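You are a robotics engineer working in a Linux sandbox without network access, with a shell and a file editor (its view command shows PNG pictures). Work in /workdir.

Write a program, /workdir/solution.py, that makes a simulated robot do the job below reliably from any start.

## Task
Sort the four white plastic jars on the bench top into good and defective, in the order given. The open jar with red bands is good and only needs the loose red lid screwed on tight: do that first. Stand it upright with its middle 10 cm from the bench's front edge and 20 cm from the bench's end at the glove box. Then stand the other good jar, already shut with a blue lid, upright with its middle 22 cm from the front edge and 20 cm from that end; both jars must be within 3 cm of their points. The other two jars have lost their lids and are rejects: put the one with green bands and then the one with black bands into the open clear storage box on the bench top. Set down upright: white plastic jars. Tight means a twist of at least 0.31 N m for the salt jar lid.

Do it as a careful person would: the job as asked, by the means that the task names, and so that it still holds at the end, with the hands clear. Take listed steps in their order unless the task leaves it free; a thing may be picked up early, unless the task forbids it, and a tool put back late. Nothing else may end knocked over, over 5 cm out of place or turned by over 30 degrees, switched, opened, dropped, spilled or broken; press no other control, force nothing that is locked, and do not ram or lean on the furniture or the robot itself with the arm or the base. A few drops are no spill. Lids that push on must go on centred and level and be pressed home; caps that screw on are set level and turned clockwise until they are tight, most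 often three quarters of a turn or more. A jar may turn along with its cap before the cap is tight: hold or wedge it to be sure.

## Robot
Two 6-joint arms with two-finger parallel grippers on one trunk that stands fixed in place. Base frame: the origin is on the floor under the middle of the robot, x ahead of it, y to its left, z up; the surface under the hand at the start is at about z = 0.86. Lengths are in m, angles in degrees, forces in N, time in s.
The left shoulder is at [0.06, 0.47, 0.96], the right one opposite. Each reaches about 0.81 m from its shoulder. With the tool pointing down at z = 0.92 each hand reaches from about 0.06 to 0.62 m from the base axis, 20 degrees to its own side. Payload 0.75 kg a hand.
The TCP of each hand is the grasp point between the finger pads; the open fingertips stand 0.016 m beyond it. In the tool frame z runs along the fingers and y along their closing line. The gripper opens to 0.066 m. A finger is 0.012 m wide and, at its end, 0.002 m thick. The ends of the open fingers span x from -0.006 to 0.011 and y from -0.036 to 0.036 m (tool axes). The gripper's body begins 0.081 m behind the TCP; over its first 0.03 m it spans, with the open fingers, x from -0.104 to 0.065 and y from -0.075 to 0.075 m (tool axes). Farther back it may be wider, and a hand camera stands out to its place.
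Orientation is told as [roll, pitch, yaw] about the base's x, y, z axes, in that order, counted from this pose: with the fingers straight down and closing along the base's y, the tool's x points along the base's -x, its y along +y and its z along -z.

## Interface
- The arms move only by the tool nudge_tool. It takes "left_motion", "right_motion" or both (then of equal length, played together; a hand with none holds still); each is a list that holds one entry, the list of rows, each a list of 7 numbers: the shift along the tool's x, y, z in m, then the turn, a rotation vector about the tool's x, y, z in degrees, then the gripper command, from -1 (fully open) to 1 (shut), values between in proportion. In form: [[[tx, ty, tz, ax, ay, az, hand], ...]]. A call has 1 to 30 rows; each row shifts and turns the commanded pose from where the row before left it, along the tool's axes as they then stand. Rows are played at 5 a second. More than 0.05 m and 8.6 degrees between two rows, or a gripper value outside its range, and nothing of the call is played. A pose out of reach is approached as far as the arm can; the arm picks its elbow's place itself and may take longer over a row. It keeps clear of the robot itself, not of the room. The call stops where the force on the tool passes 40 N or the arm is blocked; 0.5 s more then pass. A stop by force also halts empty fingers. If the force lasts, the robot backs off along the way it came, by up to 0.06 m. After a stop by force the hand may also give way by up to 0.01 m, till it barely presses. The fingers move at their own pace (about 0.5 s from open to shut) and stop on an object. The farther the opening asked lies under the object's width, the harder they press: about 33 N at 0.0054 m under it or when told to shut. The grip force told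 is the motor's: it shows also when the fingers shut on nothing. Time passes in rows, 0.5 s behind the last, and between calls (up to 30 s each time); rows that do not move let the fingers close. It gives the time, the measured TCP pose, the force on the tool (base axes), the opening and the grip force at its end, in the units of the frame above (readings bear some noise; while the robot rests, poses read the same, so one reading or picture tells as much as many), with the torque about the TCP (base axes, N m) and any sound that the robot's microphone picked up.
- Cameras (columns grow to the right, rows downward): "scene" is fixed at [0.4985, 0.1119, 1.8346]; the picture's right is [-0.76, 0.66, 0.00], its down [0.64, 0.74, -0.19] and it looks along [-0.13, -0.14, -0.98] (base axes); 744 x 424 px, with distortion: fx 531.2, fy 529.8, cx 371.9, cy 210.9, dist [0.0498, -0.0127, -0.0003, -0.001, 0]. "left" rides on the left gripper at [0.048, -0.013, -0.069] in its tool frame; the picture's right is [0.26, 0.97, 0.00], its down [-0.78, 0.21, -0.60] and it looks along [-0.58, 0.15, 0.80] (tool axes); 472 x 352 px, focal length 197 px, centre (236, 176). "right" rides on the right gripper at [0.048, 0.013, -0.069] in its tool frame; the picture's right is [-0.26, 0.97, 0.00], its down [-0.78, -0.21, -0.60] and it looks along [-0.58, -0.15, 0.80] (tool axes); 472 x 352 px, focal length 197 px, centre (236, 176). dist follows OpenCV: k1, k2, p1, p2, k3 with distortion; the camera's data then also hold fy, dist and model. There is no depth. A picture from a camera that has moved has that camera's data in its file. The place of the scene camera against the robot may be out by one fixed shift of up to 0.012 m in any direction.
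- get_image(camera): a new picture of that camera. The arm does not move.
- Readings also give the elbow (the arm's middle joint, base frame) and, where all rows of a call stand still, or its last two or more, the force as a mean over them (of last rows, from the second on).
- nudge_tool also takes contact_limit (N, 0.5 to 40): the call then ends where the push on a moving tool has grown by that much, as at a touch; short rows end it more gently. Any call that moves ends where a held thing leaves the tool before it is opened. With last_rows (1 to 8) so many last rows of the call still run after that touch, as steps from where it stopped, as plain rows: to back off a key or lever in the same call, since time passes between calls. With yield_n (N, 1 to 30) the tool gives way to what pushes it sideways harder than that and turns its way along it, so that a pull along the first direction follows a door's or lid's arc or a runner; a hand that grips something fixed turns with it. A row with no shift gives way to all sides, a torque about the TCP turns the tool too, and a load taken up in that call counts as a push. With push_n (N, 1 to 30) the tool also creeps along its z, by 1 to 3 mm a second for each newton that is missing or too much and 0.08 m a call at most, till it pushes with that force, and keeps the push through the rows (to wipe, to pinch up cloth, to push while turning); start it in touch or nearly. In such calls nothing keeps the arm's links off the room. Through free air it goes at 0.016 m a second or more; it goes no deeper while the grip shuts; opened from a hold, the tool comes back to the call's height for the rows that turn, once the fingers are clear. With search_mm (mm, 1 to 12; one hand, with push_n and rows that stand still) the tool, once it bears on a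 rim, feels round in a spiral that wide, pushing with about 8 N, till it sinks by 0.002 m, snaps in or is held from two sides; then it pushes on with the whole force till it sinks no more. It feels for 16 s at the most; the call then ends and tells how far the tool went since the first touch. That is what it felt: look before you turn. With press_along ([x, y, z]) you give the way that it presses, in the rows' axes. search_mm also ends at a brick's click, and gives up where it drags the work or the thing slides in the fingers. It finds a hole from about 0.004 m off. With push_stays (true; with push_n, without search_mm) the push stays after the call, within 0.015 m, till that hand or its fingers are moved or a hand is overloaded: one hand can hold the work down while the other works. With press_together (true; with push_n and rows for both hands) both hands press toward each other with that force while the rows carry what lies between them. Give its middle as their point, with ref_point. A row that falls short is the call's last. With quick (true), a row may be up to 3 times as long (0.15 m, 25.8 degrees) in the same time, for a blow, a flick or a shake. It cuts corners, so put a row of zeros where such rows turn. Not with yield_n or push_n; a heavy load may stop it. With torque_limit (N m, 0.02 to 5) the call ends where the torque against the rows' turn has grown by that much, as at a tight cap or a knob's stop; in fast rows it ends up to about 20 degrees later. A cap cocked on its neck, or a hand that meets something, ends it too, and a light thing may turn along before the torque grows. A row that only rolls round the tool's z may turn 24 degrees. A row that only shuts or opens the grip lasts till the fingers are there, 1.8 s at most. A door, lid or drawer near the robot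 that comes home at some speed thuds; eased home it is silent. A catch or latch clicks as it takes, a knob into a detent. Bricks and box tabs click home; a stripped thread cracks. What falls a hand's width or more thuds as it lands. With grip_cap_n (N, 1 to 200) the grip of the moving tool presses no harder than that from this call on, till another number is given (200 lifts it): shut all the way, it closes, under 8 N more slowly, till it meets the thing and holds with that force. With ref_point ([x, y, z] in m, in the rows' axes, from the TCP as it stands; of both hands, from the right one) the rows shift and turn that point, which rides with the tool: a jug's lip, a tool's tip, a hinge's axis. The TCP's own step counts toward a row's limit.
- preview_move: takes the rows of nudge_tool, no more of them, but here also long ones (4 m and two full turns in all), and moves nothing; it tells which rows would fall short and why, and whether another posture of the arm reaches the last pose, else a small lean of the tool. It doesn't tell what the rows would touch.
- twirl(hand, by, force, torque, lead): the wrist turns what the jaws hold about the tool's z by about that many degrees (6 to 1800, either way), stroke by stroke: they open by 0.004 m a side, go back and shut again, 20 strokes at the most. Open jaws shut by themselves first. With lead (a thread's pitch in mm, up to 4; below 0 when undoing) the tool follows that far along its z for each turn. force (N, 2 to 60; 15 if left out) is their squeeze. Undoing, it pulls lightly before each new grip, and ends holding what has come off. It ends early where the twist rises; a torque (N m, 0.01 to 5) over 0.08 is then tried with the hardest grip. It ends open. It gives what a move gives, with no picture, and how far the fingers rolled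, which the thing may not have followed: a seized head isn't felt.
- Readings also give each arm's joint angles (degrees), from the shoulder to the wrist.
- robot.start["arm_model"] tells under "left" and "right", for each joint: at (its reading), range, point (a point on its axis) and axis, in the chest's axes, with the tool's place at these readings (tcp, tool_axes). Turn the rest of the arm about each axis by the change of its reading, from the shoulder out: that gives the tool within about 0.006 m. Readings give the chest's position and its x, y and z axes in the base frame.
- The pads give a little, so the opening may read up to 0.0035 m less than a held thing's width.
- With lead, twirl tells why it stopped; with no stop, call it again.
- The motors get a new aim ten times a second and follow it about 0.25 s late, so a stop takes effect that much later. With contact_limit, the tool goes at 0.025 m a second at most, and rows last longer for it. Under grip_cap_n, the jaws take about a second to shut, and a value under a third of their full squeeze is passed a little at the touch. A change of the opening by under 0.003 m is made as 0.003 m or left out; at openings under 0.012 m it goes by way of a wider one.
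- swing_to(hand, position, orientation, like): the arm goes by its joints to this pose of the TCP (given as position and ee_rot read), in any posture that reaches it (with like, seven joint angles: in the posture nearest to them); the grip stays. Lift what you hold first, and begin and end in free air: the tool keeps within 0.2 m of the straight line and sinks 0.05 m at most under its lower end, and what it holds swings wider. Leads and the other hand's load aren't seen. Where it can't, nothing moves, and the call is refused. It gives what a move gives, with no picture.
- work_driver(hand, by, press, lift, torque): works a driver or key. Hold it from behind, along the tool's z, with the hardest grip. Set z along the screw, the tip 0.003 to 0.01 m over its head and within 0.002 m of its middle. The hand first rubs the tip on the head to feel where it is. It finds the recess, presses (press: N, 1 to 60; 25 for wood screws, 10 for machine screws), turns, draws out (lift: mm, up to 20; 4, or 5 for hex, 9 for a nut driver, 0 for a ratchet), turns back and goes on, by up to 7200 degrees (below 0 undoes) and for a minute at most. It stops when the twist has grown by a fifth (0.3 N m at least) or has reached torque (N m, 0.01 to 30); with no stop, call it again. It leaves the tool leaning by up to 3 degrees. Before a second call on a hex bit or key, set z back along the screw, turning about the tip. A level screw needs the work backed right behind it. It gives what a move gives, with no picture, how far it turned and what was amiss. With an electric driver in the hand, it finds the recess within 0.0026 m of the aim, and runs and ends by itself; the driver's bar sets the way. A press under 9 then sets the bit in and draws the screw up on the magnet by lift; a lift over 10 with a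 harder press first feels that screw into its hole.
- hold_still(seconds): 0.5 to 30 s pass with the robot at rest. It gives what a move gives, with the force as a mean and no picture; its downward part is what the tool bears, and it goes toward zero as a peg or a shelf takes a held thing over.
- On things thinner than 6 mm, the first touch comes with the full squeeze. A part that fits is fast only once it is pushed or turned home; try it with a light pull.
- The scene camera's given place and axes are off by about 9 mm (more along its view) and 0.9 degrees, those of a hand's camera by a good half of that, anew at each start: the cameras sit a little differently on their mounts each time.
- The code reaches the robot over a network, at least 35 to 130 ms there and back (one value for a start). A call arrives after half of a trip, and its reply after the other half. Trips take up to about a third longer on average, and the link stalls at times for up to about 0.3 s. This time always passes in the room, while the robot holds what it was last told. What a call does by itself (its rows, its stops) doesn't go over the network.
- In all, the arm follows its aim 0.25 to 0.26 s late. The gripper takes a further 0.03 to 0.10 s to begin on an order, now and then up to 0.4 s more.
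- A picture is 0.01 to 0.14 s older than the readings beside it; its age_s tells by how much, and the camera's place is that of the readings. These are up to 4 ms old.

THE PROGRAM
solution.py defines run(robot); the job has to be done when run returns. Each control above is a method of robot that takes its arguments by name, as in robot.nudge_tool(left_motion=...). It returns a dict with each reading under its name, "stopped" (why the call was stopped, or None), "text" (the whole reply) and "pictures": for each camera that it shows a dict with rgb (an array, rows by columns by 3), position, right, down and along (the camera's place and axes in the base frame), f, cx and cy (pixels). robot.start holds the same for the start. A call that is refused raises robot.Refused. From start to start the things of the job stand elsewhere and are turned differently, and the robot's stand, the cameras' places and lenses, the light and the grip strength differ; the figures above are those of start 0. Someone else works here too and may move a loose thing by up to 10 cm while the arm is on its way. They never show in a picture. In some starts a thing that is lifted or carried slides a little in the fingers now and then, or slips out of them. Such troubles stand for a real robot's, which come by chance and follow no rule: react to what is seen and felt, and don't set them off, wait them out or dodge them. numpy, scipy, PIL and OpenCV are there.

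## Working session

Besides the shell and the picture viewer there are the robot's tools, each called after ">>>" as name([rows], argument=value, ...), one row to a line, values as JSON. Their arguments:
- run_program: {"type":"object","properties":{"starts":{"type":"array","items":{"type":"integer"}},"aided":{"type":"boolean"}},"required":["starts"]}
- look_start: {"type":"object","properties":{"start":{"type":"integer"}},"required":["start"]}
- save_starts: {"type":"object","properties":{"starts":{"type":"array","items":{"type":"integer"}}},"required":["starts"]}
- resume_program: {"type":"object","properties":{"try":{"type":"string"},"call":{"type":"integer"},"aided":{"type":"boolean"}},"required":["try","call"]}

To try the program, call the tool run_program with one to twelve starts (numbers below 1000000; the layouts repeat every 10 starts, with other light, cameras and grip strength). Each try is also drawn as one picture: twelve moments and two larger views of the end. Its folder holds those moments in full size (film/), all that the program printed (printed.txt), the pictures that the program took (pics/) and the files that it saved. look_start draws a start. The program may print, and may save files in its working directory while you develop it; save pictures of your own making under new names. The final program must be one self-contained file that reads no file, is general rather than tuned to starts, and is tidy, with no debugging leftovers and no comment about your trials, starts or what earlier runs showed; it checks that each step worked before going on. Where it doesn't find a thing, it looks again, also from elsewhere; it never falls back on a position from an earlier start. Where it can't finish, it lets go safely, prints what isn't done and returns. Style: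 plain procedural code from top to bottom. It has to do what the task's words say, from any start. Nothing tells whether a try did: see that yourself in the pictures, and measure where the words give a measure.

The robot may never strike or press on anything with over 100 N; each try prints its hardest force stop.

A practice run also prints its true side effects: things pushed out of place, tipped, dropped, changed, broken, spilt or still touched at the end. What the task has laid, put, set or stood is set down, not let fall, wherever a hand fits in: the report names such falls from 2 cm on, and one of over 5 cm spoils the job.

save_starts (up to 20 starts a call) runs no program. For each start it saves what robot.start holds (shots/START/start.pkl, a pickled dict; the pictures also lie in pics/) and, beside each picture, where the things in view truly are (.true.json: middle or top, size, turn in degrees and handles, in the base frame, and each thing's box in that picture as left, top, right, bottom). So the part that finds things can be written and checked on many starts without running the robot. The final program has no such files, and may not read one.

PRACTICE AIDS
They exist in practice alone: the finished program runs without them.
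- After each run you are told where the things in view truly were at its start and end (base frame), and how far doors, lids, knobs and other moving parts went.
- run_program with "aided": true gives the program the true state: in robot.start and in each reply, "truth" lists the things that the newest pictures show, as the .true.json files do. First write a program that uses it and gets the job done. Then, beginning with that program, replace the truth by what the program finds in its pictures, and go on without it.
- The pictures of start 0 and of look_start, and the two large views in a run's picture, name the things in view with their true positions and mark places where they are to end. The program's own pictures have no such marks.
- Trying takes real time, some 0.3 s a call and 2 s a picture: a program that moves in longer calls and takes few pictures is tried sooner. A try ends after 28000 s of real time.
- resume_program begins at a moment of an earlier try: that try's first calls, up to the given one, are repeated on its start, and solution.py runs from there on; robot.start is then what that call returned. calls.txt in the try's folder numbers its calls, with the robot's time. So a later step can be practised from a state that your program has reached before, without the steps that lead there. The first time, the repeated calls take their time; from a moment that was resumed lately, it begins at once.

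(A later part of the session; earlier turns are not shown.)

>>> run_program(starts=[100,101,102,103,104,105,106,107,108,109])

```text
start 100: the program ran to its end; ended at 179 s after 174 calls; force stops 0; side effects: none; picture: runs/012_start100/film.png
truly, at the start (base frame, m): salt jar middle [0.401, 0.108, 0.906], turned 127.0 degrees; front strip of the bench top [0.42, -0.6, 0.86], turned -90.0 degrees; alumina jar middle [0.581, 0.082, 0.906], turned -171.0 degrees; zirconia jar middle [0.599, -0.058, 0.906], turned -111.0 degrees; top storage box middle [0.454, -0.302, 0.911], turned 176.0 degrees; carbon black jar middle [0.427, -0.072, 0.906], turned 33.0 degrees; salt jar lid middle [0.375, 0.01, 0.868], turned -90.0 degrees; alumina jar lid middle [0.581, 0.082, 0.948], turned -171.0 degrees; airlock door clamp middle [0.693, 0.095, 1.1], turned to -0.0 degrees (shut 0.0, open 90.0)
truly, at the end (base frame, m): salt jar middle [0.401, 0.108, 0.906], turned 127.0 degrees; front strip of the bench top [0.42, -0.6, 0.86], turned -90.0 degrees; alumina jar middle [0.581, 0.082, 0.906], turned -171.0 degrees; zirconia jar middle [0.599, -0.058, 0.906], turned -111.0 degrees; top storage box middle [0.454, -0.302, 0.911], turned 176.0 degrees; carbon black jar middle [0.427, -0.072, 0.906], turned 33.0 degrees; salt jar lid middle [0.375, 0.01, 0.868], turned -90.0 degrees
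truly, parts that move: airlock door clamp turns from 0 (shut) to 90 (open) degrees: -0 at the start, -0 to -0 on the way, -0 at the end; argon refill valve turns from 0 (shut) to 90 (open) degrees: -0 at the start, -0 to -0 on the way, -0 at the end; box lamp button slides from 0 (shut) to 2 (open) mm: -0 at the start, -0 to -0 on the way, -0 at the end; vacuum valve turns from 0 (shut) to 90 (open) degrees: -0 at the start, -0 to -0 on the way, -0 at the end; vacuum pump button slides from 0 (shut) to 2 (open) mm: -0 at the start, -0 to -0 on the way, -0 at the end
Lost sight of the red lid.
Lost sight of the red lid.
Lost sight of the red lid.
Lost sight of the red lid.
Lost sight of the red lid.
Not done: screwing the red lid on tight; standing the jar with red bands on its point; standing the jar with the blue lid on its point; putting the jar with green bands into the box; putting the jar with black bands into the box.

start 101: the program ran to its end; ended at 615 s after 543 calls; force stops 0; side effects: none; picture: runs/012_start101/film.png
truly, at the start (base frame, m): salt jar middle [0.316, 0.092, 0.906], turned -176.0 degrees; front strip of the bench top [0.37, -0.5, 0.86], turned -90.0 degrees; alumina jar middle [0.515, 0.073, 0.906], turned -114.0 degrees; zirconia jar middle [0.513, -0.062, 0.906], turned -71.0 degrees; top storage box middle [0.342, -0.296, 0.911], turned 24.0 degrees; carbon black jar middle [0.355, -0.083, 0.906], turned -105.0 degrees; alumina jar lid middle [0.515, 0.073, 0.948], turned -114.0 degrees; salt jar lid middle [0.29, 0.0, 0.868], turned -90.0 degrees; airlock door clamp middle [0.643, 0.195, 1.1], turned to -0.0 degrees (shut 0.0, open 90.0); sponge middle [0.56, 0.18, 0.876]; teaspoon middle [0.54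, -0.37, 0.867], turned -86.0 degrees; argon refill valve middle [0.633, 0.347, 1.025], turned to -0.0 degrees (shut 0.0, open 90.0); marker pen middle [0.55, 0.34, 0.869], turned -82.0 degrees; balance tare button middle [0.652, -0.4, 0.917], slid to -0.0 (shut 0.0, open 0.002)
truly, at the end (base frame, m): salt jar middle [0.33, 0.347, 0.906], turned 177.0 degrees; front strip of the bench top [0.37, -0.5, 0.86], turned -90.0 degrees; alumina jar middle [0.452, 0.345, 0.906], turned -115.0 degrees; zirconia jar middle [0.339, -0.249, 0.91], turned -66.0 degrees; top storage box middle [0.342, -0.296, 0.911], turned 24.0 degrees; carbon black jar middle [0.363, -0.339, 0.91], turned -105.0 degrees; salt jar lid middle [0.33, 0.347, 0.949], turned -28.0 degrees; alumina jar lid middle [0.452, 0.345, 0.948], turned -115.0 degrees
truly, parts that move: airlock door clamp turns from 0 (shut) to 90 (open) degrees: -0 at the start, -0 to -0 on the way, -0 at the end; argon refill valve turns from 0 (shut) to 90 (open) degrees: -0 at the start, -0 to -0 on the way, -0 at the end; balance tare button slides from 0 (shut) to 2 (open) mm: -0 at the start, -0 to -0 on the way, -0 at the end; box lamp button slides from 0 (shut) to 2 (open) mm: -0 at the start, -0 to -0 on the way, -0 at the end; vacuum valve turns from 0 (shut) to 90 (open) degrees: -0 at the start, -0 to -0 on the way, -0 at the end; vacuum pump button slides from 0 (shut) to 2 (open) mm: -0 at the start, -0 to -0 on the way, -0 at the end; airlock door turns from 0 (shut) to 100 (open) degrees: 0 at the start, 0 to 0 on the way, 0 at the end; balance left door slides from 0 (shut) to 150 (open) mm: 0 at the start, 0 to 0 on the way, 0 at the end
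Lost sight of the jar with red bands.
Lost sight of the jar with red bands.
Lost sight of the jar with black bands.
Lost sight of the jar with black bands.
Lost sight of the jar with black bands.
Lost sight of the jar with black bands.
Lost sight of the jar with black bands.
Not done: putting the jar with black bands into the box.

start 102: the program ran to its end; ended at 531 s after 475 calls; force stops 0; side effects: none; picture: runs/012_start102/film.png
truly, at the start (base frame, m): salt jar middle [0.38, 0.015, 0.906], turned -90.0 degrees; front strip of the bench top [0.42, -0.6, 0.86], turned -90.0 degrees; alumina jar middle [0.552, -0.022, 0.906], turned 55.0 degrees; zirconia jar middle [0.538, -0.147, 0.906], turned -94.0 degrees; top storage box middle [0.412, -0.4, 0.911], turned 9.0 degrees; carbon black jar middle [0.396, -0.16, 0.906], turned 6.0 degrees; salt jar lid middle [0.34, -0.065, 0.868], turned -90.0 degrees; alumina jar lid middle [0.552, -0.022, 0.948], turned 55.0 degrees; airlock door clamp middle [0.693, 0.095, 1.1], turned to -0.0 degrees (shut 0.0, open 90.0); sponge middle [0.61, 0.115, 0.876]
truly, at the end (base frame, m): salt jar middle [0.383, 0.249, 0.906], turned -91.0 degrees; front strip of the bench top [0.42, -0.6, 0.86], turned -90.0 degrees; alumina jar middle [0.503, 0.249, 0.906], turned 125.0 degrees; zirconia jar middle [0.421, -0.355, 0.91], turned -94.0 degrees; top storage box middle [0.412, -0.4, 0.911], turned 9.0 degrees; carbon black jar middle [0.398, -0.453, 0.91], turned 8.0 degrees; salt jar lid middle [0.383, 0.249, 0.949], turned 9.0 degrees; alumina jar lid middle [0.503, 0.249, 0.948], turned 125.0 degrees
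truly, parts that move: airlock door clamp turns from 0 (shut) to 90 (open) degrees: -0 at the start, -0 to -0 on the way, -0 at the end; argon refill valve turns from 0 (shut) to 90 (open) degrees: -0 at the start, -0 to -0 on the way, -0 at the end; box lamp button slides from 0 (shut) to 2 (open) mm: -0 at the start, -0 to -0 on the way, -0 at the end; vacuum valve turns from 0 (shut) to 90 (open) degrees: -0 at the start, -0 to -0 on the way, -0 at the end; vacuum pump button slides from 0 (shut) to 2 (open) mm: -0 at the start, -0 to -0 on the way, -0 at the end; airlock door turns from 0 (shut) to 100 (open) degrees: 0 at the start, 0 to 0 on the way, 0 at the end; balance tare button slides from 0 (shut) to 2 (open) mm: -0 at the start, -0 to -0 on the way, -0 at the end; balance left door slides from 0 (shut) to 150 (open) mm: 0 at the start, 0 to 0 on the way, 0 at the end
Lost sight of the jar with black bands.
Lost sight of the jar with black bands.
Lost sight of the jar with black bands.
Lost sight of the jar with black bands.
Lost sight of the jar with black bands.
Not done: putting the jar with black bands into the box.

start 103: the program ran to its end; ended at 577 s after 500 calls; force stops 0; side effects: none; picture: runs/012_start103/film.png
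truly, at the start (base frame, m): salt jar middle [0.385, 0.126, 0.906], turned 118.0 degrees; front strip of the bench top [0.42, -0.55, 0.86], turned -90.0 degrees; alumina jar middle [0.541, 0.096, 0.906], turned -33.0 degrees; zirconia jar middle [0.537, -0.053, 0.906], turned -177.0 degrees; top storage box middle [0.396, -0.299, 0.911], turned 109.0 degrees; carbon black jar middle [0.382, -0.084, 0.906], turned -130.0 degrees; alumina jar lid middle [0.541, 0.096, 0.948], turned -33.0 degrees; salt jar lid middle [0.34, 0.027, 0.868], turned -90.0 degrees; airlock door clamp middle [0.693, 0.145, 1.1], turned to -0.0 degrees (shut 0.0, open 90.0); sponge middle [0.61, 0.207, 0.876]; argon refill valve middle [0.683, 0.297, 1.025], turned to -0.0 degrees (shut 0.0, open 90.0); teaspoon middle [0.59, -0.42, 0.867], turned -86.0 degrees; marker pen middle [0.6, 0.367, 0.869], turned -82.0 degrees
truly, at the end (base frame, m): salt jar middle [0.381, 0.298, 0.906], turned 109.0 degrees; front strip of the bench top [0.42, -0.55, 0.86], turned -90.0 degrees; alumina jar middle [0.502, 0.296, 0.906], turned -34.0 degrees; zirconia jar middle [0.428, -0.272, 0.91], turned -154.0 degrees; top storage box middle [0.396, -0.299, 0.911], turned 109.0 degrees; carbon black jar middle [0.351, -0.318, 0.91], turned -130.0 degrees; salt jar lid middle [0.381, 0.298, 0.949], turned -1.0 degrees; alumina jar lid middle [0.502, 0.296, 0.948], turned -34.0 degrees
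truly, parts that move: airlock door clamp turns from 0 (shut) to 90 (open) degrees: -0 at the start, -0 to -0 on the way, -0 at the end; argon refill valve turns from 0 (shut) to 90 (open) degrees: -0 at the start, -0 to -0 on the way, -0 at the end; box lamp button slides from 0 (shut) to 2 (open) mm: -0 at the start, -0 to -0 on the way, -0 at the end; vacuum valve turns from 0 (shut) to 90 (open) degrees: -0 at the start, -0 to -0 on the way, -0 at the end; vacuum pump button slides from 0 (shut) to 2 (open) mm: -0 at the start, -0 to -0 on the way, -0 at the end; airlock door turns from 0 (shut) to 100 (open) degrees: 0 at the start, 0 to 0 on the way, 0 at the end; balance left door slides from 0 (shut) to 150 (open) mm: 0 at the start, 0 to 0 on the way, 0 at the end
Lost sight of the jar with red bands.
Lost sight of the jar with black bands.
Lost sight of the jar with black bands.
Lost sight of the jar with black bands.
Lost sight of the jar with black bands.
Lost sight of the jar with black bands.
Not done: putting the jar with black bands into the box.

start 104: the program ran to its end; ended at 548 s after 458 calls; force stops 0; side effects: none; picture: runs/012_start104/film.png
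truly, at the start (base frame, m): salt jar middle [0.348, 0.051, 0.906], turned -4.0 degrees; front strip of the bench top [0.37, -0.6, 0.86], turned -90.0 degrees; alumina jar middle [0.513, 0.028, 0.906], turned -12.0 degrees; zirconia jar middle [0.498, -0.108, 0.906], turned -78.0 degrees; top storage box middle [0.333, -0.363, 0.911], turned -144.0 degrees; carbon black jar middle [0.35, -0.146, 0.906], turned -90.0 degrees; salt jar lid middle [0.29, -0.046, 0.868], turned -90.0 degrees; alumina jar lid middle [0.513, 0.028, 0.948], turned -12.0 degrees; airlock door clamp middle [0.643, 0.095, 1.1], turned to -0.0 degrees (shut 0.0, open 90.0); sponge middle [0.56, 0.134, 0.876]; argon refill valve middle [0.633, 0.247, 1.025], turned to -0.0 degrees (shut 0.0, open 90.0); marker pen middle [0.55, 0.294, 0.869], turned -82.0 degrees
truly, at the end (base frame, m): salt jar middle [0.332, 0.25, 0.906], turned -3.0 degrees; front strip of the bench top [0.37, -0.6, 0.86], turned -90.0 degrees; alumina jar middle [0.452, 0.248, 0.906], turned -32.0 degrees; zirconia jar middle [0.315, -0.321, 0.91], turned -69.0 degrees; top storage box middle [0.333, -0.363, 0.911], turned -144.0 degrees; carbon black jar middle [0.349, -0.41, 0.91], turned -90.0 degrees; salt jar lid middle [0.332, 0.25, 0.949], turned 10.0 degrees; alumina jar lid middle [0.452, 0.248, 0.948], turned -32.0 degrees
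truly, parts that move: airlock door clamp turns from 0 (shut) to 90 (open) degrees: -0 at the start, -0 to -0 on the way, -0 at the end; argon refill valve turns from 0 (shut) to 90 (open) degrees: -0 at the start, -0 to -0 on the way, -0 at the end; box lamp button slides from 0 (shut) to 2 (open) mm: -0 at the start, -0 to -0 on the way, -0 at the end; vacuum valve turns from 0 (shut) to 90 (open) degrees: -0 at the start, -0 to -0 on the way, -0 at the end; vacuum pump button slides from 0 (shut) to 2 (open) mm: -0 at the start, -0 to -0 on the way, -0 at the end; airlock door turns from 0 (shut) to 100 (open) degrees: 0 at the start, 0 to 0 on the way, 0 at the end; balance tare button slides from 0 (shut) to 2 (open) mm: -0 at the start, -0 to -0 on the way, -0 at the end
Trouble: the jar with green bands has been moved.
Trouble: the jar with green bands has been moved.
Lost sight of the jar with black bands.
Lost sight of the jar with black bands.
Lost sight of the jar with black bands.
Lost sight of the jar with black bands.
Lost sight of the jar with black bands.
Not done: putting the jar with black bands into the box.

start 105: the program ran to its end; ended at 403 s after 364 calls; force stops 3, the hardest at 42 N; side effects: none; picture: runs/012_start105/film.png
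truly, at the start (base frame, m): salt jar middle [0.395, 0.095, 0.906], turned 139.0 degrees; front strip of the bench top [0.37, -0.6, 0.86], turned -90.0 degrees; alumina jar middle [0.575, 0.072, 0.906], turned -127.0 degrees; zirconia jar middle [0.576, -0.071, 0.906], turned -153.0 degrees; top storage box middle [0.377, -0.314, 0.911], turned -24.0 degrees; carbon black jar middle [0.399, -0.092, 0.906], turned 127.0 degrees; salt jar lid middle [0.348, 0.01, 0.868], turned -90.0 degrees; alumina jar lid middle [0.575, 0.072, 0.948], turned -127.0 degrees; airlock door clamp middle [0.643, 0.095, 1.1], turned to -0.0 degrees (shut 0.0, open 90.0); argon refill valve middle [0.633, 0.247, 1.025], turned to -0.0 degrees (shut 0.0, open 90.0)
truly, at the end (base frame, m): salt jar middle [0.326, 0.248, 0.906], turned 143.0 degrees; front strip of the bench top [0.37, -0.6, 0.86], turned -90.0 degrees; alumina jar middle [0.448, 0.251, 0.906], turned -81.0 degrees; zirconia jar middle [0.359, -0.354, 0.91], turned 145.0 degrees; top storage box middle [0.377, -0.314, 0.911], turned -24.0 degrees; carbon black jar middle [0.393, -0.274, 0.91], turned 126.0 degrees; salt jar lid middle [0.326, 0.248, 0.949], turned 11.0 degrees; alumina jar lid middle [0.448, 0.251, 0.948], turned -81.0 degrees
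truly, parts that move: airlock door clamp turns from 0 (shut) to 90 (open) degrees: -0 at the start, -0 to -0 on the way, -0 at the end; argon refill valve turns from 0 (shut) to 90 (open) degrees: -0 at the start, -0 to -0 on the way, -0 at the end; box lamp button slides from 0 (shut) to 2 (open) mm: -0 at the start, -0 to -0 on the way, -0 at the end; vacuum valve turns from 0 (shut) to 90 (open) degrees: -0 at the start, -0 to -0 on the way, -0 at the end; vacuum pump button slides from 0 (shut) to 2 (open) mm: -0 at the start, -0 to -0 on the way, -0 at the end; airlock door turns from 0 (shut) to 100 (open) degrees: 0 at the start, 0 to 0 on the way, 0 at the end; balance left door slides from 0 (shut) to 150 (open) mm: 0 at the start, 0 to 0 on the way, 0 at the end; balance tare button slides from 0 (shut) to 2 (open) mm: -0 at the start, -0 to -0 on the way, -0 at the end
Trouble: the jar with red bands is off its point.
Trouble: the jar with the blue lid is off its point.
Trouble: the jar with green bands has been moved.
Trouble: the right hand was stopped: stopped in row 1 (right hand): the held thing left the tool; the commanded pose is now the measured one.
Trouble: the jar with green bands does not go all the way down.
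Done.

start 106: the program ran to its end; ended at 475 s after 429 calls; force stops 0; side effects: none; picture: runs/012_start106/film.png
truly, at the start (base frame, m): salt jar middle [0.465, -0.029, 0.906], turned 161.0 degrees; front strip of the bench top [0.52, -0.6, 0.86], turned -90.0 degrees; alumina jar middle [0.654, -0.064, 0.906], turned 149.0 degrees; zirconia jar middle [0.683, -0.2, 0.906], turned -48.0 degrees; top storage box middle [0.501, -0.414, 0.911], turned -53.0 degrees; carbon black jar middle [0.49, -0.224, 0.906], turned -174.0 degrees; salt jar lid middle [0.44, -0.117, 0.868], turned -90.0 degrees; near right rubber glove sleeve middle [0.274, 0.879, 1.167], turned to 0.0 degrees (shut 0.0, open 10.0); alumina jar lid middle [0.654, -0.064, 0.948], turned 149.0 degrees
truly, at the end (base frame, m): salt jar middle [0.474, 0.249, 0.906], turned 159.0 degrees; front strip of the bench top [0.52, -0.6, 0.86], turned -90.0 degrees; alumina jar middle [0.597, 0.25, 0.906], turned 150.0 degrees; zirconia jar middle [0.555, -0.354, 0.91], turned -18.0 degrees; top storage box middle [0.501, -0.414, 0.911], turned -53.0 degrees; carbon black jar middle [0.464, -0.441, 0.91], turned -174.0 degrees; salt jar lid middle [0.474, 0.249, 0.949], turned 50.0 degrees
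truly, parts that move: near right rubber glove sleeve turns from 0 (shut) to 10 (open) degrees: 0 at the start, 0 to 0 on the way, 0 at the end; airlock door clamp turns from 0 (shut) to 90 (open) degrees: -0 at the start, -0 to -0 on the way, -0 at the end; argon refill valve turns from 0 (shut) to 90 (open) degrees: -0 at the start, -0 to -0 on the way, -0 at the end; box lamp button slides from 0 (shut) to 2 (open) mm: -0 at the start, -0 to -0 on the way, -0 at the end; vacuum valve turns from 0 (shut) to 90 (open) degrees: -0 at the start, -0 to -0 on the way, -0 at the end; vacuum pump button slides from 0 (shut) to 2 (open) mm: -0 at the start, -0 to -0 on the way, -0 at the end; airlock door turns from 0 (shut) to 100 (open) degrees: 0 at the start, 0 to 0 on the way, 0 at the end; balance tare button slides from 0 (shut) to 2 (open) mm: -0 at the start, -0 to -0 on the way, -0 at the end
Lost sight of the jar with red bands.
Lost sight of the jar with red bands.
Done.

start 107: the program ran to its end; ended at 347 s after 296 calls; force stops 0; side effects: none; picture: runs/012_start107/film.png
truly, at the start (base frame, m): salt jar middle [0.431, 0.19, 0.906], turned 25.0 degrees; front strip of the bench top [0.37, -0.5, 0.86], turned -90.0 degrees; alumina jar middle [0.609, 0.154, 0.906], turned -14.0 degrees; zirconia jar middle [0.584, 0.044, 0.906], turned -127.0 degrees; top storage box middle [0.428, -0.154, 0.911], turned 80.0 degrees; carbon black jar middle [0.441, 0.022, 0.906], turned 106.0 degrees; salt jar lid middle [0.385, 0.11, 0.868], turned -90.0 degrees; airlock door clamp middle [0.643, 0.195, 1.1], turned to -0.0 degrees (shut 0.0, open 90.0); teaspoon middle [0.54, -0.37, 0.867], turned -86.0 degrees; alumina jar lid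 middle [0.609, 0.154, 0.948], turned -14.0 degrees; argon refill valve middle [0.633, 0.347, 1.025], turned to -0.0 degrees (shut 0.0, open 90.0); balance tare button middle [0.652, -0.4, 0.917], slid to -0.0 (shut 0.0, open 0.002)
truly, at the end (base frame, m): salt jar middle [0.331, 0.347, 0.906], turned 24.0 degrees; alumina jar middle [0.451, 0.345, 0.906], turned 66.0 degrees; zirconia jar middle [0.472, -0.166, 0.91], turned -105.0 degrees; top storage box middle [0.428, -0.154, 0.911], turned 80.0 degrees; carbon black jar middle [0.387, -0.133, 0.91], turned 106.0 degrees; salt jar lid middle [0.331, 0.347, 0.949], turned -4.0 degrees; alumina jar lid middle [0.451, 0.345, 0.948], turned 66.0 degrees
truly, parts that move: airlock door clamp turns from 0 (shut) to 90 (open) degrees: -0 at the start, -0 to -0 on the way, -0 at the end; argon refill valve turns from 0 (shut) to 90 (open) degrees: -0 at the start, -0 to -0 on the way, -0 at the end; balance tare button slides from 0 (shut) to 2 (open) mm: -0 at the start, -0 to -0 on the way, -0 at the end; box lamp button slides from 0 (shut) to 2 (open) mm: -0 at the start, -0 to -0 on the way, -0 at the end; vacuum valve turns from 0 (shut) to 90 (open) degrees: -0 at the start, -0 to -0 on the way, -0 at the end; airlock door turns from 0 (shut) to 100 (open) degrees: 0 at the start, 0 to 0 on the way, 0 at the end; vacuum pump button slides from 0 (shut) to 2 (open) mm: -0 at the start, -0 to -0 on the way, -0 at the end; balance left door slides from 0 (shut) to 150 (open) mm: 0 at the start, 0 to 0 on the way, 0 at the end
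Lost sight of the jar with red bands.
Done.

start 108: the program ran to its end; ended at 493 s after 431 calls; force stops 0; side effects: none; picture: runs/012_start108/film.png
truly, at the start (base frame, m): salt jar middle [0.42, 0.195, 0.906], turned 80.0 degrees; front strip of the bench top [0.37, -0.5, 0.86], turned -90.0 degrees; alumina jar middle [0.592, 0.177, 0.906], turned 118.0 degrees; zirconia jar middle [0.625, 0.019, 0.906], turned -156.0 degrees; top storage box middle [0.355, -0.239, 0.911], turned -3.0 degrees; carbon black jar middle [0.443, 0.008, 0.906], turned -99.0 degrees; salt jar lid middle [0.376, 0.11, 0.868], turned -90.0 degrees; airlock door clamp middle [0.643, 0.195, 1.1], turned to -0.0 degrees (shut 0.0, open 90.0); alumina jar lid middle [0.592, 0.177, 0.948], turned 118.0 degrees; teaspoon middle [0.54, -0.37, 0.867], turned -86.0 degrees; argon refill valve middle [0.633, 0.347, 1.025], turned to -0.0 degrees (shut 0.0, open 90.0); balance tare button middle [0.652, -0.4, 0.917], slid to -0.0 (shut 0.0, open 0.002)
truly, at the end (base frame, m): salt jar middle [0.329, 0.348, 0.906], turned 79.0 degrees; front strip of the bench top [0.37, -0.5, 0.86], turned -90.0 degrees; alumina jar middle [0.449, 0.349, 0.906], turned 168.0 degrees; zirconia jar middle [0.353, -0.287, 0.91], turned -146.0 degrees; top storage box middle [0.355, -0.239, 0.911], turned -3.0 degrees; carbon black jar middle [0.443, 0.008, 0.906], turned -99.0 degrees; salt jar lid middle [0.329, 0.348, 0.949], turned 9.0 degrees; alumina jar lid middle [0.449, 0.349, 0.948], turned 168.0 degrees
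truly, parts that move: airlock door clamp turns from 0 (shut) to 90 (open) degrees: -0 at the start, -0 to -0 on the way, -0 at the end; argon refill valve turns from 0 (shut) to 90 (open) degrees: -0 at the start, -0 to -0 on the way, -0 at the end; balance tare button slides from 0 (shut) to 2 (open) mm: -0 at the start, -0 to -0 on the way, -0 at the end; box lamp button slides from 0 (shut) to 2 (open) mm: -0 at the start, -0 to -0 on the way, -0 at the end; vacuum valve turns from 0 (shut) to 90 (open) degrees: -0 at the start, -0 to -0 on the way, -0 at the end; vacuum pump button slides from 0 (shut) to 2 (open) mm: -0 at the start, -0 to -0 on the way, -0 at the end; airlock door turns from 0 (shut) to 100 (open) degrees: 0 at the start, 0 to 0 on the way, 0 at the end
Trouble: no way to carry the jar with green bands.
Trouble: no way to carry the jar with green bands.
Trouble: no way to carry the jar with green bands.
Lost sight of the jar with green bands.
Lost sight of the jar with green bands.
Not done: putting the jar with green bands into the box; putting the jar with black bands into the box.

start 109: the program ran to its end; ended at 280 s after 226 calls; force stops 0; side effects: none; picture: runs/012_start109/film.png
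truly, at the start (base frame, m): salt jar middle [0.344, 0.125, 0.906], turned 82.0 degrees; front strip of the bench top [0.37, -0.5, 0.86], turned -90.0 degrees; alumina jar middle [0.522, 0.091, 0.906], turned -101.0 degrees; zirconia jar middle [0.519, -0.036, 0.906], turned 43.0 degrees; top storage box middle [0.367, -0.199, 0.911], turned -80.0 degrees; carbon black jar middle [0.35, -0.029, 0.906], turned -8.0 degrees; alumina jar lid middle [0.522, 0.091, 0.948], turned -101.0 degrees; salt jar lid middle [0.29, 0.044, 0.868], turned -90.0 degrees; airlock door clamp middle [0.643, 0.195, 1.1], turned to -0.0 degrees (shut 0.0, open 90.0); teaspoon middle [0.54, -0.37, 0.867], turned -86.0 degrees; argon refill valve middle [0.633, 0.347, 1.025], turned to -0.0 degrees (shut 0.0, open 90.0); sponge middle [0.56, 0.224, 0.876]; balance tare button middle [0.652, -0.4, 0.917], slid to -0.0 (shut 0.0, open 0.002); marker pen middle [0.55, 0.384, 0.869], turned -82.0 degrees
truly, at the end (base frame, m): salt jar middle [0.331, 0.346, 0.906], turned 80.0 degrees; front strip of the bench top [0.37, -0.5, 0.86], turned -90.0 degrees; alumina jar middle [0.454, 0.348, 0.906], turned -121.0 degrees; zirconia jar middle [0.317, -0.191, 0.91], turned 108.0 degrees; top storage box middle [0.367, -0.199, 0.911], turned -80.0 degrees; carbon black jar middle [0.409, -0.191, 0.91], turned -8.0 degrees; salt jar lid middle [0.331, 0.346, 0.949], turned -97.0 degrees; alumina jar lid middle [0.454, 0.348, 0.948], turned -121.0 degrees
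truly, parts that move: airlock door clamp turns from 0 (shut) to 90 (open) degrees: -0 at the start, -0 to -0 on the way, -0 at the end; argon refill valve turns from 0 (shut) to 90 (open) degrees: -0 at the start, -0 to -0 on the way, -0 at the end; balance tare button slides from 0 (shut) to 2 (open) mm: -0 at the start, -0 to -0 on the way, -0 at the end; box lamp button slides from 0 (shut) to 2 (open) mm: -0 at the start, -0 to -0 on the way, -0 at the end; vacuum valve turns from 0 (shut) to 90 (open) degrees: -0 at the start, -0 to -0 on the way, -0 at the end; vacuum pump button slides from 0 (shut) to 2 (open) mm: -0 at the start, -0 to -0 on the way, -0 at the end; airlock door turns from 0 (shut) to 100 (open) degrees: 0 at the start, 0 to 0 on the way, 0 at the end; balance left door slides from 0 (shut) to 150 (open) mm: 0 at the start, 0 to 0 on the way, 0 at the end
Done.
```

```bash
cd /workdir; grep -v settle runs/012_start100/dbg.txt | head -30 | cut -c1-170; echo; for s in 101 103 106 107; do echo == $s; grep -v -E "settle|play" runs/012_start$s/dbg.txt | grep -B7 "Lost('salt')" | cut -c1-190 | head -20; done
```

```text
> survey 0.0s []
> pick_up 32.4s ('lid', 'left', 0, np.int64(1), -90)
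  v001 42.1s left  {'green': 0.44, 'black': 0.05, 'lid': 0.42, 'box': 0.43}
   search green old 0.79 new 0.82 [606.9 -68.3] [604.5 -70.5] 
   search black old 0.43 new 0.57 [434.6 -81.0] [428.5 -67.0] 
   search lid old 0.46 new 0.87 [ 383.4    1.9] [ 378.0   12.0] MOVED?
   search box old 0.77 new 0.80 [ 459.5 -311.3] [ 458.7 -315.3] 
!! pick_up Lost('lid') 42.1s None l [382.1  -2.6 966.3] q6 35 F [ 1.6 -2.8  5.7] T [ 27.0  25.0   6.0] o 66.0 g 0
> free_hands 42.1s []
> back_off 42.1s ['left']
> survey 47.9s []
  v002 47.9s scene  {'salt': 0.9, 'blue': 0.94, 'green': 0.89, 'black': 0.79, 'lid': 1.0, 'box': 0.86}
  v003 50.4s left  {'salt': 0.88, 'blue': 0.87, 'green': 0.88, 'black': 0.9, 'lid': 1.0}
  v004 52.1s left  {'salt': 0.81, 'green': 0.98, 'black': 0.83, 'lid': 1.0, 'box': 0.95}
  v005 55.1s left  {'salt': 0.98, 'blue': 0.96, 'green': 0.93, 'black': 0.89, 'lid': 1.0, 'box': 1.0}
  v006 58.1s left  {'salt': 0.86, 'blue': 0.82, 'green': 1.0, 'black': 0.89, 'lid': 0.97, 'box': 0.98}
  v007 61.2s left  {'salt': 0.95}
  v008 65.7s right  {'blue': 0.93, 'green': 0.95, 'black': 0.93, 'box': 0.89}
  v009 67.4s right  {'salt': 0.86, 'blue': 0.93, 'green': 0.94, 'black': 1.0, 'lid': 1.0, 'box': 0.88}
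  v010 69.9s right  {'salt': 0.86, 'blue': 0.93, 'green': 0.98, 'black': 0.96, 'box': 1.0}
> pick_up 71.3s ('lid', 'left', 0, np.int64(1), -90)
  v011 75.2s left  {'green': 0.29, 'black': 0.05, 'lid': 0.32, 'box': 0.19}
   search green old 0.77 new 0.80 [606.8 -68.3] [603.5 -68.5] 
   search black old 0.48 new 0.57 [434.5 -81.0] [432.0 -82.0] 
   search lid old 0.38 new 0.87 [ 383.1    2.0] [ 377.5   13.0] MOVED?
  v012 75.2s left  {'lid': 0.4}
  v013 75.2s scene  {}
   search box old 0.77 new 0.80 [ 459.3 -311.4] [ 460.0 -316.7] 
!! pick_up Lost('lid') 75.2s None l [381.3  -1.7 963.0] q6 35 F [-12.4  17.0  -3.5] T [ 25.0  28.0   7.0] o 66.0 g 0
> free_hands 75.2s []

== 101
  v005 49.6s left  {'black': 0.77, 'box': 0.83}
  v006 54.2s scene  {'blue': 0.92, 'green': 0.78, 'black': 0.74, 'box': 0.72}
  v007 54.2s left held {'lid': 0.92}
   held lid 0.92 [ -5.0  -0.1 -19.2   1.0  -1.5   0.0] open 49.6
  v008 54.2s left  {'salt': 0.5, 'blue': 0.49, 'black': 1.0, 'box': 0.9}
   search salt old 0.19 new 0.31 [ 325.1   92.1] [ 323.0   93.5] 
   search blue old 0.87 new 0.87 [ 524.2   73.3] [ 525.5   74.0] 
!! put_down Lost('salt') 54.2s None l [  325.7    87.0  1002.7] q6 26 F [-13.1  17.8  -7.6] T [-34.0 -31.0   2.0] o 49.6 g 23
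--
  v033 117.2s scene  {'blue': 0.89, 'green': 0.83, 'black': 0.74, 'box': 0.71}
  v034 117.2s left held {'lid': 0.92}
   held lid 0.92 [ -5.4  -0.3 -18.1  -0.6  -0.2   0.0] open 49.6
  v035 117.2s left  {'salt': 0.51, 'blue': 0.81, 'green': 0.93, 'black': 1.0, 'box': 0.63}
> back_off 123.9s ['left']
  v036 126.9s left  {'salt': 0.43, 'blue': 0.53, 'green': 0.77, 'black': 0.86, 'box': 0.69}
   search salt old 0.38 new 0.56 [ 325.7   92.6] [ 326.0   83.5] 
!! put_down Lost('salt') 126.9s None l [  324.6    88.5  1011.2] q6 56 F [-1.6  2.6 -9.9] T [-41.0 -19.0   6.0] o 65.6 g 0
== 103
  v013 83.1s right  {'salt': 0.66, 'blue': 0.52, 'green': 1.0}
  v014 86.6s right  {'salt': 0.68, 'blue': 0.42, 'green': 0.11}
   search blue old 0.49 new 0.52 [ 542.5   90.0] [ 541.0   95.5] 
   search green old 0.76 new 0.78 [537.9 -58.3] [535.5 -58.5] 
  v015 97.8s left  {'salt': 0.59, 'blue': 1.0}
  v016 100.0s left  {'salt': 0.29, 'blue': 1.0}
   search salt old 0.78 new 0.85 [ 379.5  122.6] [ 378.0  121.0] 
!! tighten Lost('salt') 100.0s None l [ 379.8  123.1  991.9] q6 -130 F [ 3.5 -3.1  7.2] T [ 27.0  26.0   2.0] o 66.0 g 0 r [ 375.2  120.2  920.0] q6 -60 F [ 1.3  8.8 -6.8] T [  5.0 -10.0  -7
== 106
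> tighten 102.6s []
  v021 109.0s right  {'salt': 0.61, 'blue': 0.65, 'green': 0.53}
  v022 113.4s right  {'salt': 0.75, 'blue': 0.48, 'green': 0.73}
   search blue old 0.65 new 0.69 [651.5 -72.6] [652.0 -71.0] 
  v023 117.2s right  {'salt': 0.46, 'blue': 0.47, 'green': 0.82}
   search salt old 0.81 new 0.83 [ 430.6   83.8] [ 428.5   84.5] 
   search blue old 0.69 new 0.72 [651.5 -72.6] [652.5 -71.0] 
!! tighten Lost('salt') 117.2s None r [ 412.0   77.8  921.2] q6 -64 F [ 1.2 -0.6 -7.6] T [  3.0  15.0  42.0] o 65.5 g 0
--
   search green old 0.52 new 0.56 [ 679.3 -209.8] [ 681.5 -209.5] 
  v035 164.5s right  {'salt': 0.59, 'blue': 0.38, 'green': 0.47}
   search blue old 0.66 new 0.69 [651.5 -72.8] [652.0 -71.0] 
   search green old 0.49 new 0.56 [ 679.3 -209.8] [ 682.0 -209.0] 
  v036 177.6s left  {'salt': 0.59}
  v037 180.8s left  {'salt': 0.46}
   search salt old 0.45 new 0.57 [ 433.4   84.7] [ 433.5   87.0] 
!! tighten Lost('salt') 180.8s None l [ 433.3   85.4  994.3] q6 -120 F [-18.5  18.4  -8.2] T [-13.0 -29.0   5.0] o 66.0 g 0 r [ 425.3   82.8  924.8] q6 -65 F [ 2.0  3.0 -6.8] T [  0.0   2.0 
== 107
   search green old 0.77 new 0.87 [ 588.0   46.4] [ 584.5   44.5] 
  v011 70.7s right  {'salt': 0.7, 'blue': 0.68, 'green': 0.33}
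   search green old 0.67 new 0.90 [ 588.1   46.5] [ 591.0   49.0] 
  v012 72.6s right  {'salt': 0.45, 'blue': 0.46, 'green': 0.2}
   search salt old 0.80 new 0.84 [ 433.6  190.8] [ 435.5  192.0] 
   search blue old 0.56 new 0.68 [ 613.7  156.2] [ 615.5  155.5] 
   search green old 0.79 new 0.89 [ 588.1   46.5] [ 587.0   43.0] 
!! tighten Lost('salt') 72.6s None r [ 418.7  177.9  920.9] q6 107 F [-10.5 -19.9   4.2] T [ -2.0 -26.0 -35.0] o 66.0 g 0
```

```bash
cd /workdir && cat > mont.py <<'E'
import sys,cv2,numpy as np,glob
# mont.py RUN start:k start:k ...
run=sys.argv[1]; items=[a.split(':') for a in sys.argv[2:]]
ims=[cv2.imread(f'runs/{run}_start{s}/v{int(k):03d}.jpg') for s,k in items]
n=3 if len(ims)>4 else 2 if len(ims)>1 else 1; W,H=(531,396) if n==3 else (708,528)
ims=[cv2.resize(i[::-1,::-1],(W,H),interpolation=cv2.INTER_AREA) for i in ims]
for i,k in zip(ims,sys.argv[2:]): cv2.putText(i,k,(5,20),0,.7,(0,255,255),2)
ims+=[ims[0]*0]*(-len(ims)%n)
cv2.imwrite('tmp/a.png',np.vstack([np.hstack(ims[i:i+n]) for i in range(0,len(ims),n)]))
E
python3 mont.py 012 100:1 100:11 101:8 101:36 103:16 106:23 106:37 107:12 100:4
```

```text
(no output)
```

View /workdir/tmp/a.png

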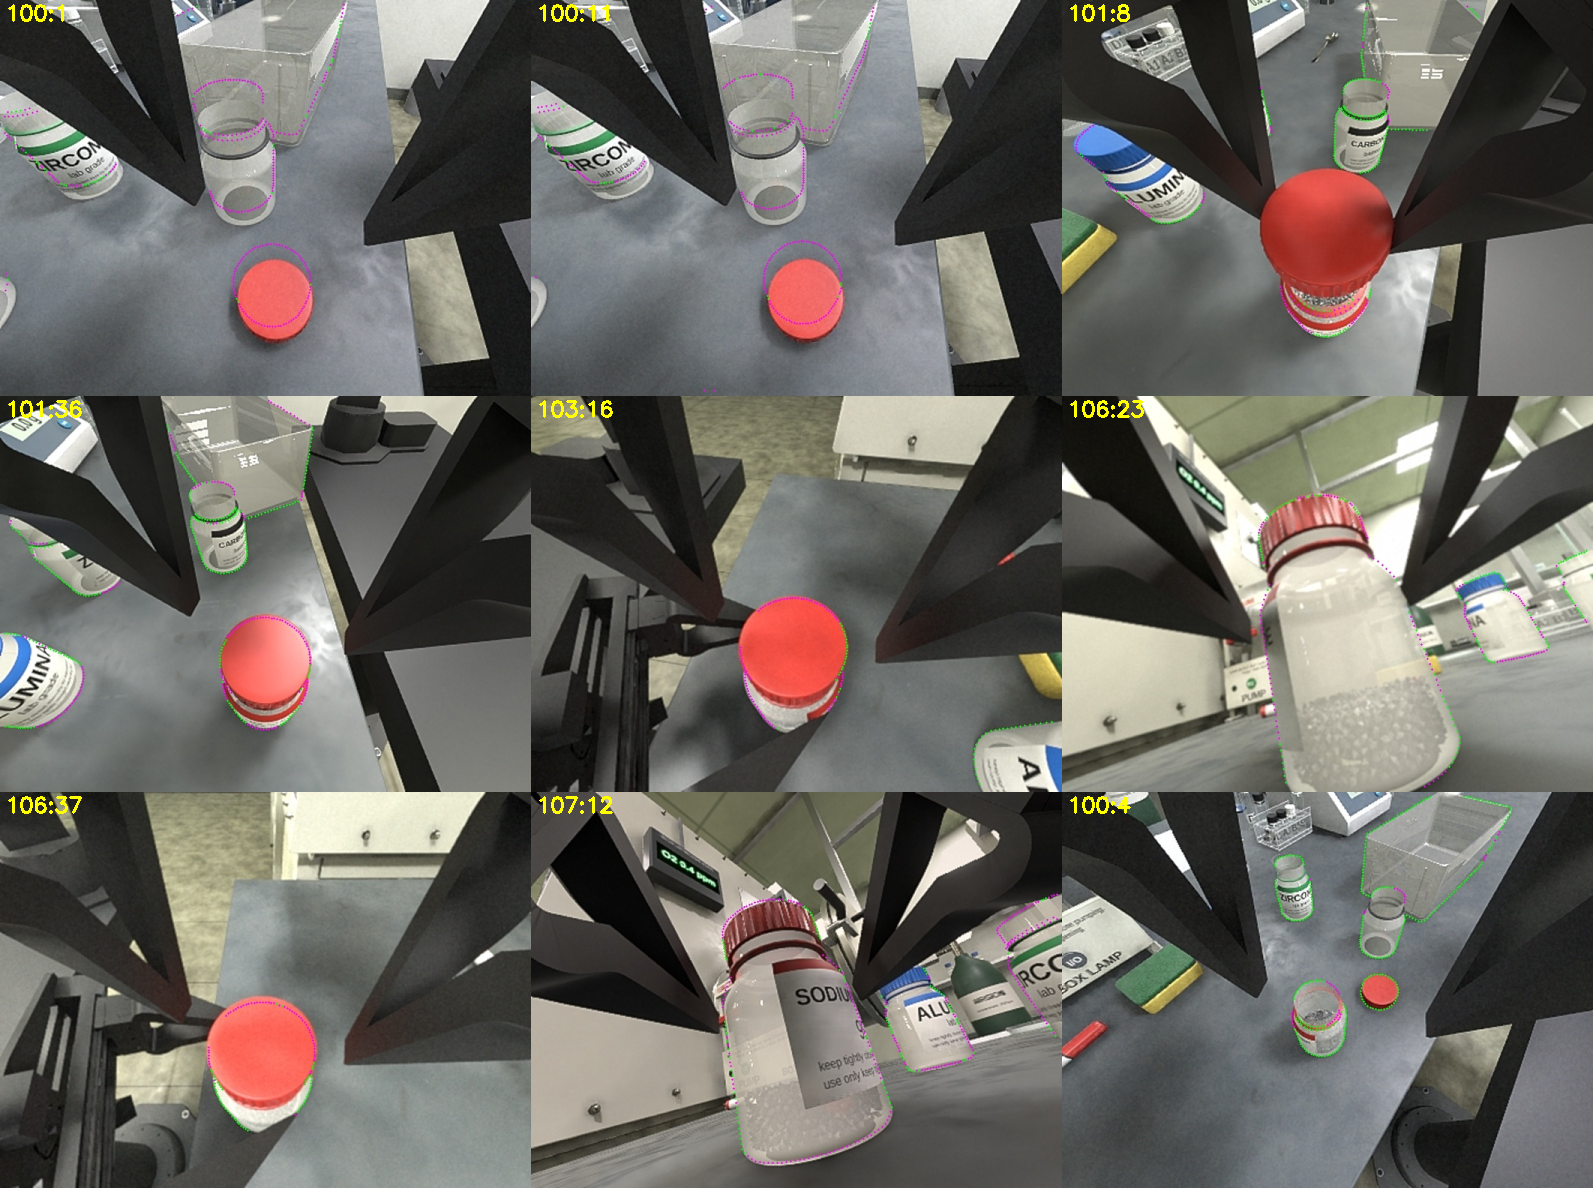

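```bash
cd /workdir && sed -n 1,60p runs/012_start100/calls.txt | tr '\n' ';'; ls runs/012_start100/pics | head -40 | tr '\n' ' '; for f in runs/012_start100/pics/0[0-3]*_left.json; do echo $f; cat $f; echo; done
```

```text
1 1.2 s swing_to;2 2.5 s swing_to;3 3.7 s swing_to;4 5.0 s swing_to;5 5.0 s get_image;6 7.5 s swing_to;7 8.7 s swing_to;8 8.7 s get_image;9 10.3 s swing_to;10 10.3 s get_image;11 11.8 s swing_to;12 13.2 s swing_to;13 13.3 s get_image;14 14.8 s swing_to;15 16.2 s swing_to;16 16.2 s get_image;17 17.7 s swing_to;18 19.1 s swing_to;19 19.1 s get_image;20 21.1 s swing_to;21 22.3 s swing_to;22 23.4 s swing_to;23 23.4 s get_image;24 25.0 s swing_to;25 25.0 s get_image;26 26.7 s swing_to;27 28.1 s swing_to;28 28.2 s get_image;29 29.7 s swing_to;30 31.1 s swing_to;31 31.1 s get_image;32 32.4 s swing_to;33 39.7 s swing_to;34 40.9 s swing_to;35 42.1 s swing_to;36 42.2 s get_image;37 42.6 s get_image;38 44.1 s nudge_tool;39 45.4 s swing_to;40 46.6 s swing_to;41 47.9 s swing_to;42 47.9 s get_image;43 49.4 s swing_to;44 50.4 s swing_to;45 50.5 s get_image;46 52.1 s swing_to;47 52.1 s get_image;48 53.7 s swing_to;49 55.1 s swing_to;50 55.1 s get_image;51 56.7 s swing_to;52 58.1 s swing_to;53 58.1 s get_image;54 59.8 s swing_to;55 61.2 s swing_to;56 61.3 s get_image;57 63.4 s swing_to;58 64.6 s swing_to;59 65.7 s swing_to;60 65.8 s get_image;000_left.json 000_left.png 000_right.json 000_right.png 000_scene.json 000_scene.png 005_scene.json 005_scene.png 008_left.json 008_left.png 011_left.json 011_left.png 014_left.json 014_left.png 018_left.json 018_left.png 021_left.json 021_left.png 026_right.json 026_right.png 028_right.json 028_right.png 032_right.json 032_right.png 035_right.json 035_right.png 041_left.json 041_left.png 042_scene.json 042_scene.png 048_scene.json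 048_scene.png 051_left.json 051_left.png 053_left.json 053_left.png 057_left.json 057_left.png 060_left.json 060_left.png runs/012_start100/pics/000_left.json
{"position": [0.2198, 0.101, 1.219], "right": [-0.2569, 0.9663, 0.0116], "down": [0.7792, 0.2, 0.5941], "along": [0.5717, 0.1617, -0.8044], "f": 196.9, "cx": 236.0, "cy": 176.0, "age_s": 0.082}
runs/012_start100/pics/008_left.json
{"position": [0.2092, 0.1464, 1.2242], "right": [-0.1053, 0.9943, -0.0144], "down": [0.7927, 0.0925, 0.6026], "along": [0.6005, 0.052, -0.7979], "f": 196.9, "cx": 236.0, "cy": 176.0, "age_s": 0.082}
runs/012_start100/pics/011_left.json
{"position": [0.3171, 0.1715, 1.1519], "right": [0.6037, 0.7908, 0.1006], "down": [0.6534, -0.5631, 0.5059], "along": [0.4567, -0.2397, -0.8567], "f": 196.9, "cx": 236.0, "cy": 176.0, "age_s": 0.094}
runs/012_start100/pics/014_left.json
{"position": [0.1862, -0.017, 1.1387], "right": [-0.5899, 0.8048, -0.0663], "down": [0.3887, 0.355, 0.8503], "along": [0.7078, 0.4758, -0.5222], "f": 196.9, "cx": 236.0, "cy": 176.0, "age_s": 0.092}
runs/012_start100/pics/018_left.json
{"position": [0.277, 0.2946, 1.1653], "right": [0.6058, 0.7949, 0.0351], "down": [0.5461, -0.4475, 0.7082], "along": [0.5786, -0.4098, -0.7052], "f": 196.9, "cx": 236.0, "cy": 176.0, "age_s": 0.093}
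runs/012_start100/pics/021_left.json
{"position": [0.2089, 0.2498, 1.2191], "right": [-0.8044, 0.5922, 0.048], "down": [0.4707, 0.5859, 0.6596], "along": [0.3625, 0.5532, -0.7501], "f": 196.9, "cx": 236.0, "cy": 176.0, "age_s": 0.094}
```

```bash
cd /workdir && cp solution.py tmp/sol_keep.py && cat > solution.py <<'E'
import cv2,numpy as np
def run(robot):
    s=robot.start
    print(s['left_position'],s['left_ee_rot'],s['left_joint angles'])
    for k in range(4):
        p=robot.get_image(camera='left')['pictures']['left']
        rgb=np.asarray(p['rgb']).astype(float); m=(rgb[...,0]-rgb[...,1]>80); m[200:]=False; ys,xs=np.nonzero(m[:,:330])
        print(p['position'],p['along'],p.get('age_s'),xs.mean(),ys.mean())
        r=robot.hold_still(seconds=0.5)
        print(r['clock'],r['left_position'],r['left_ee_rot'],r['left_joint angles'])
E
cat runs/012_start100/pics/041_left.json
```

```text
{"position": [0.3641, 0.0534, 1.0363], "right": [0.969, 0.2377, 0.0671], "down": [0.1606, -0.8126, 0.5603], "along": [0.1877, -0.5321, -0.8255], "f": 196.9, "cx": 236.0, "cy": 176.0, "age_s": 0.096}
```

>>> resume_program(try="012_start100", call=35)

```text
start 100: the program ran to its end; ended at 47 s after 8 calls; force stops 0; side effects: none; picture: runs/013_start100/film.png
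truly, at the start (base frame, m): salt jar middle [0.401, 0.108, 0.906], turned 127.0 degrees; front strip of the bench top [0.42, -0.6, 0.86], turned -90.0 degrees; alumina jar middle [0.581, 0.082, 0.906], turned -171.0 degrees; zirconia jar middle [0.599, -0.058, 0.906], turned -111.0 degrees; top storage box middle [0.454, -0.302, 0.911], turned 176.0 degrees; carbon black jar middle [0.427, -0.072, 0.906], turned 33.0 degrees; salt jar lid middle [0.375, 0.01, 0.868], turned -90.0 degrees; alumina jar lid middle [0.581, 0.082, 0.948], turned -171.0 degrees; airlock door clamp middle [0.693, 0.095, 1.1], turned to -0.0 degrees (shut 0.0, open 90.0)
truly, at the end (base frame, m): salt jar middle [0.401, 0.108, 0.906], turned 127.0 degrees; front strip of the bench top [0.42, -0.6, 0.86], turned -90.0 degrees; alumina jar middle [0.581, 0.082, 0.906], turned -171.0 degrees; zirconia jar middle [0.599, -0.058, 0.906], turned -111.0 degrees; top storage box middle [0.454, -0.302, 0.911], turned 176.0 degrees; carbon black jar middle [0.427, -0.072, 0.906], turned 33.0 degrees; salt jar lid middle [0.375, 0.01, 0.868], turned -90.0 degrees; alumina jar lid middle [0.581, 0.082, 0.948], turned -171.0 degrees; sponge middle [0.645, 0.19, 0.876]; airlock door clamp middle [0.693, 0.095, 1.1], turned to -0.0 degrees (shut 0.0, open 90.0); argon refill valve middle [0.683, 0.247, 1.025], turned to -0.0 degrees (shut 0.0, open 90.0); box lamp button middle [0.707, 0.247, 0.925], slid to -0.0 (shut 0.0, open 0.002); marker pen middle [0.635, 0.35, 0.869], turned -82.0 degrees
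truly, parts that move: airlock door clamp turns from 0 (shut) to 90 (open) degrees: -0 at the start, -0 to -0 on the way, -0 at the end; argon refill valve turns from 0 (shut) to 90 (open) degrees: -0 at the start, -0 to -0 on the way, -0 at the end; box lamp button slides from 0 (shut) to 2 (open) mm: -0 at the start, -0 to -0 on the way, -0 at the end; vacuum valve turns from 0 (shut) to 90 (open) degrees: -0 at the start, -0 to -0 on the way, -0 at the end; vacuum pump button slides from 0 (shut) to 2 (open) mm: -0 at the start, -0 to -0 on the way, -0 at the end
[0.3796, 0.0089, 0.9647] [3.1, 3.4, -90.9] [56.9, 51.2, 0.0, 26.9, -4.6, 103.0, -35.2]
[0.3641 0.0533 1.036 ] [ 0.1877 -0.5315 -0.826 ] 0.086 226.8967348022299 84.90602601539686
43.2 [0.3803, 0.0083, 0.9634] [3.1, 3.4, -91.0] [56.8, 51.6, 0.0, 26.3, -4.6, 103.2, -35.3]
[0.3648 0.0529 1.035 ] [ 0.1872 -0.5314 -0.8261] 0.067 229.42879377431908 99.19299610894942
44.4 [0.3804, 0.0085, 0.9629] [3.1, 3.4, -91.0] [56.8, 51.6, 0.0, 26.3, -4.6, 103.2, -35.3]
[0.3649 0.0529 1.0346] [ 0.1869 -0.5306 -0.8267] 0.081 229.39064507838603 99.69853508095605
45.5 [0.3804, 0.0085, 0.9625] [3.0, 3.5, -91.0] [56.8, 51.7, 0.0, 26.4, -4.6, 103.1, -35.3]
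[0.3647 0.0528 1.0343] [ 0.1864 -0.5298 -0.8273] 0.075 229.32790697674417 100.16485788113695
46.5 [0.3805, 0.0086, 0.9621] [3.0, 3.5, -90.9] [56.8, 51.7, 0.0, 26.4, -4.6, 103.1, -35.3]
```

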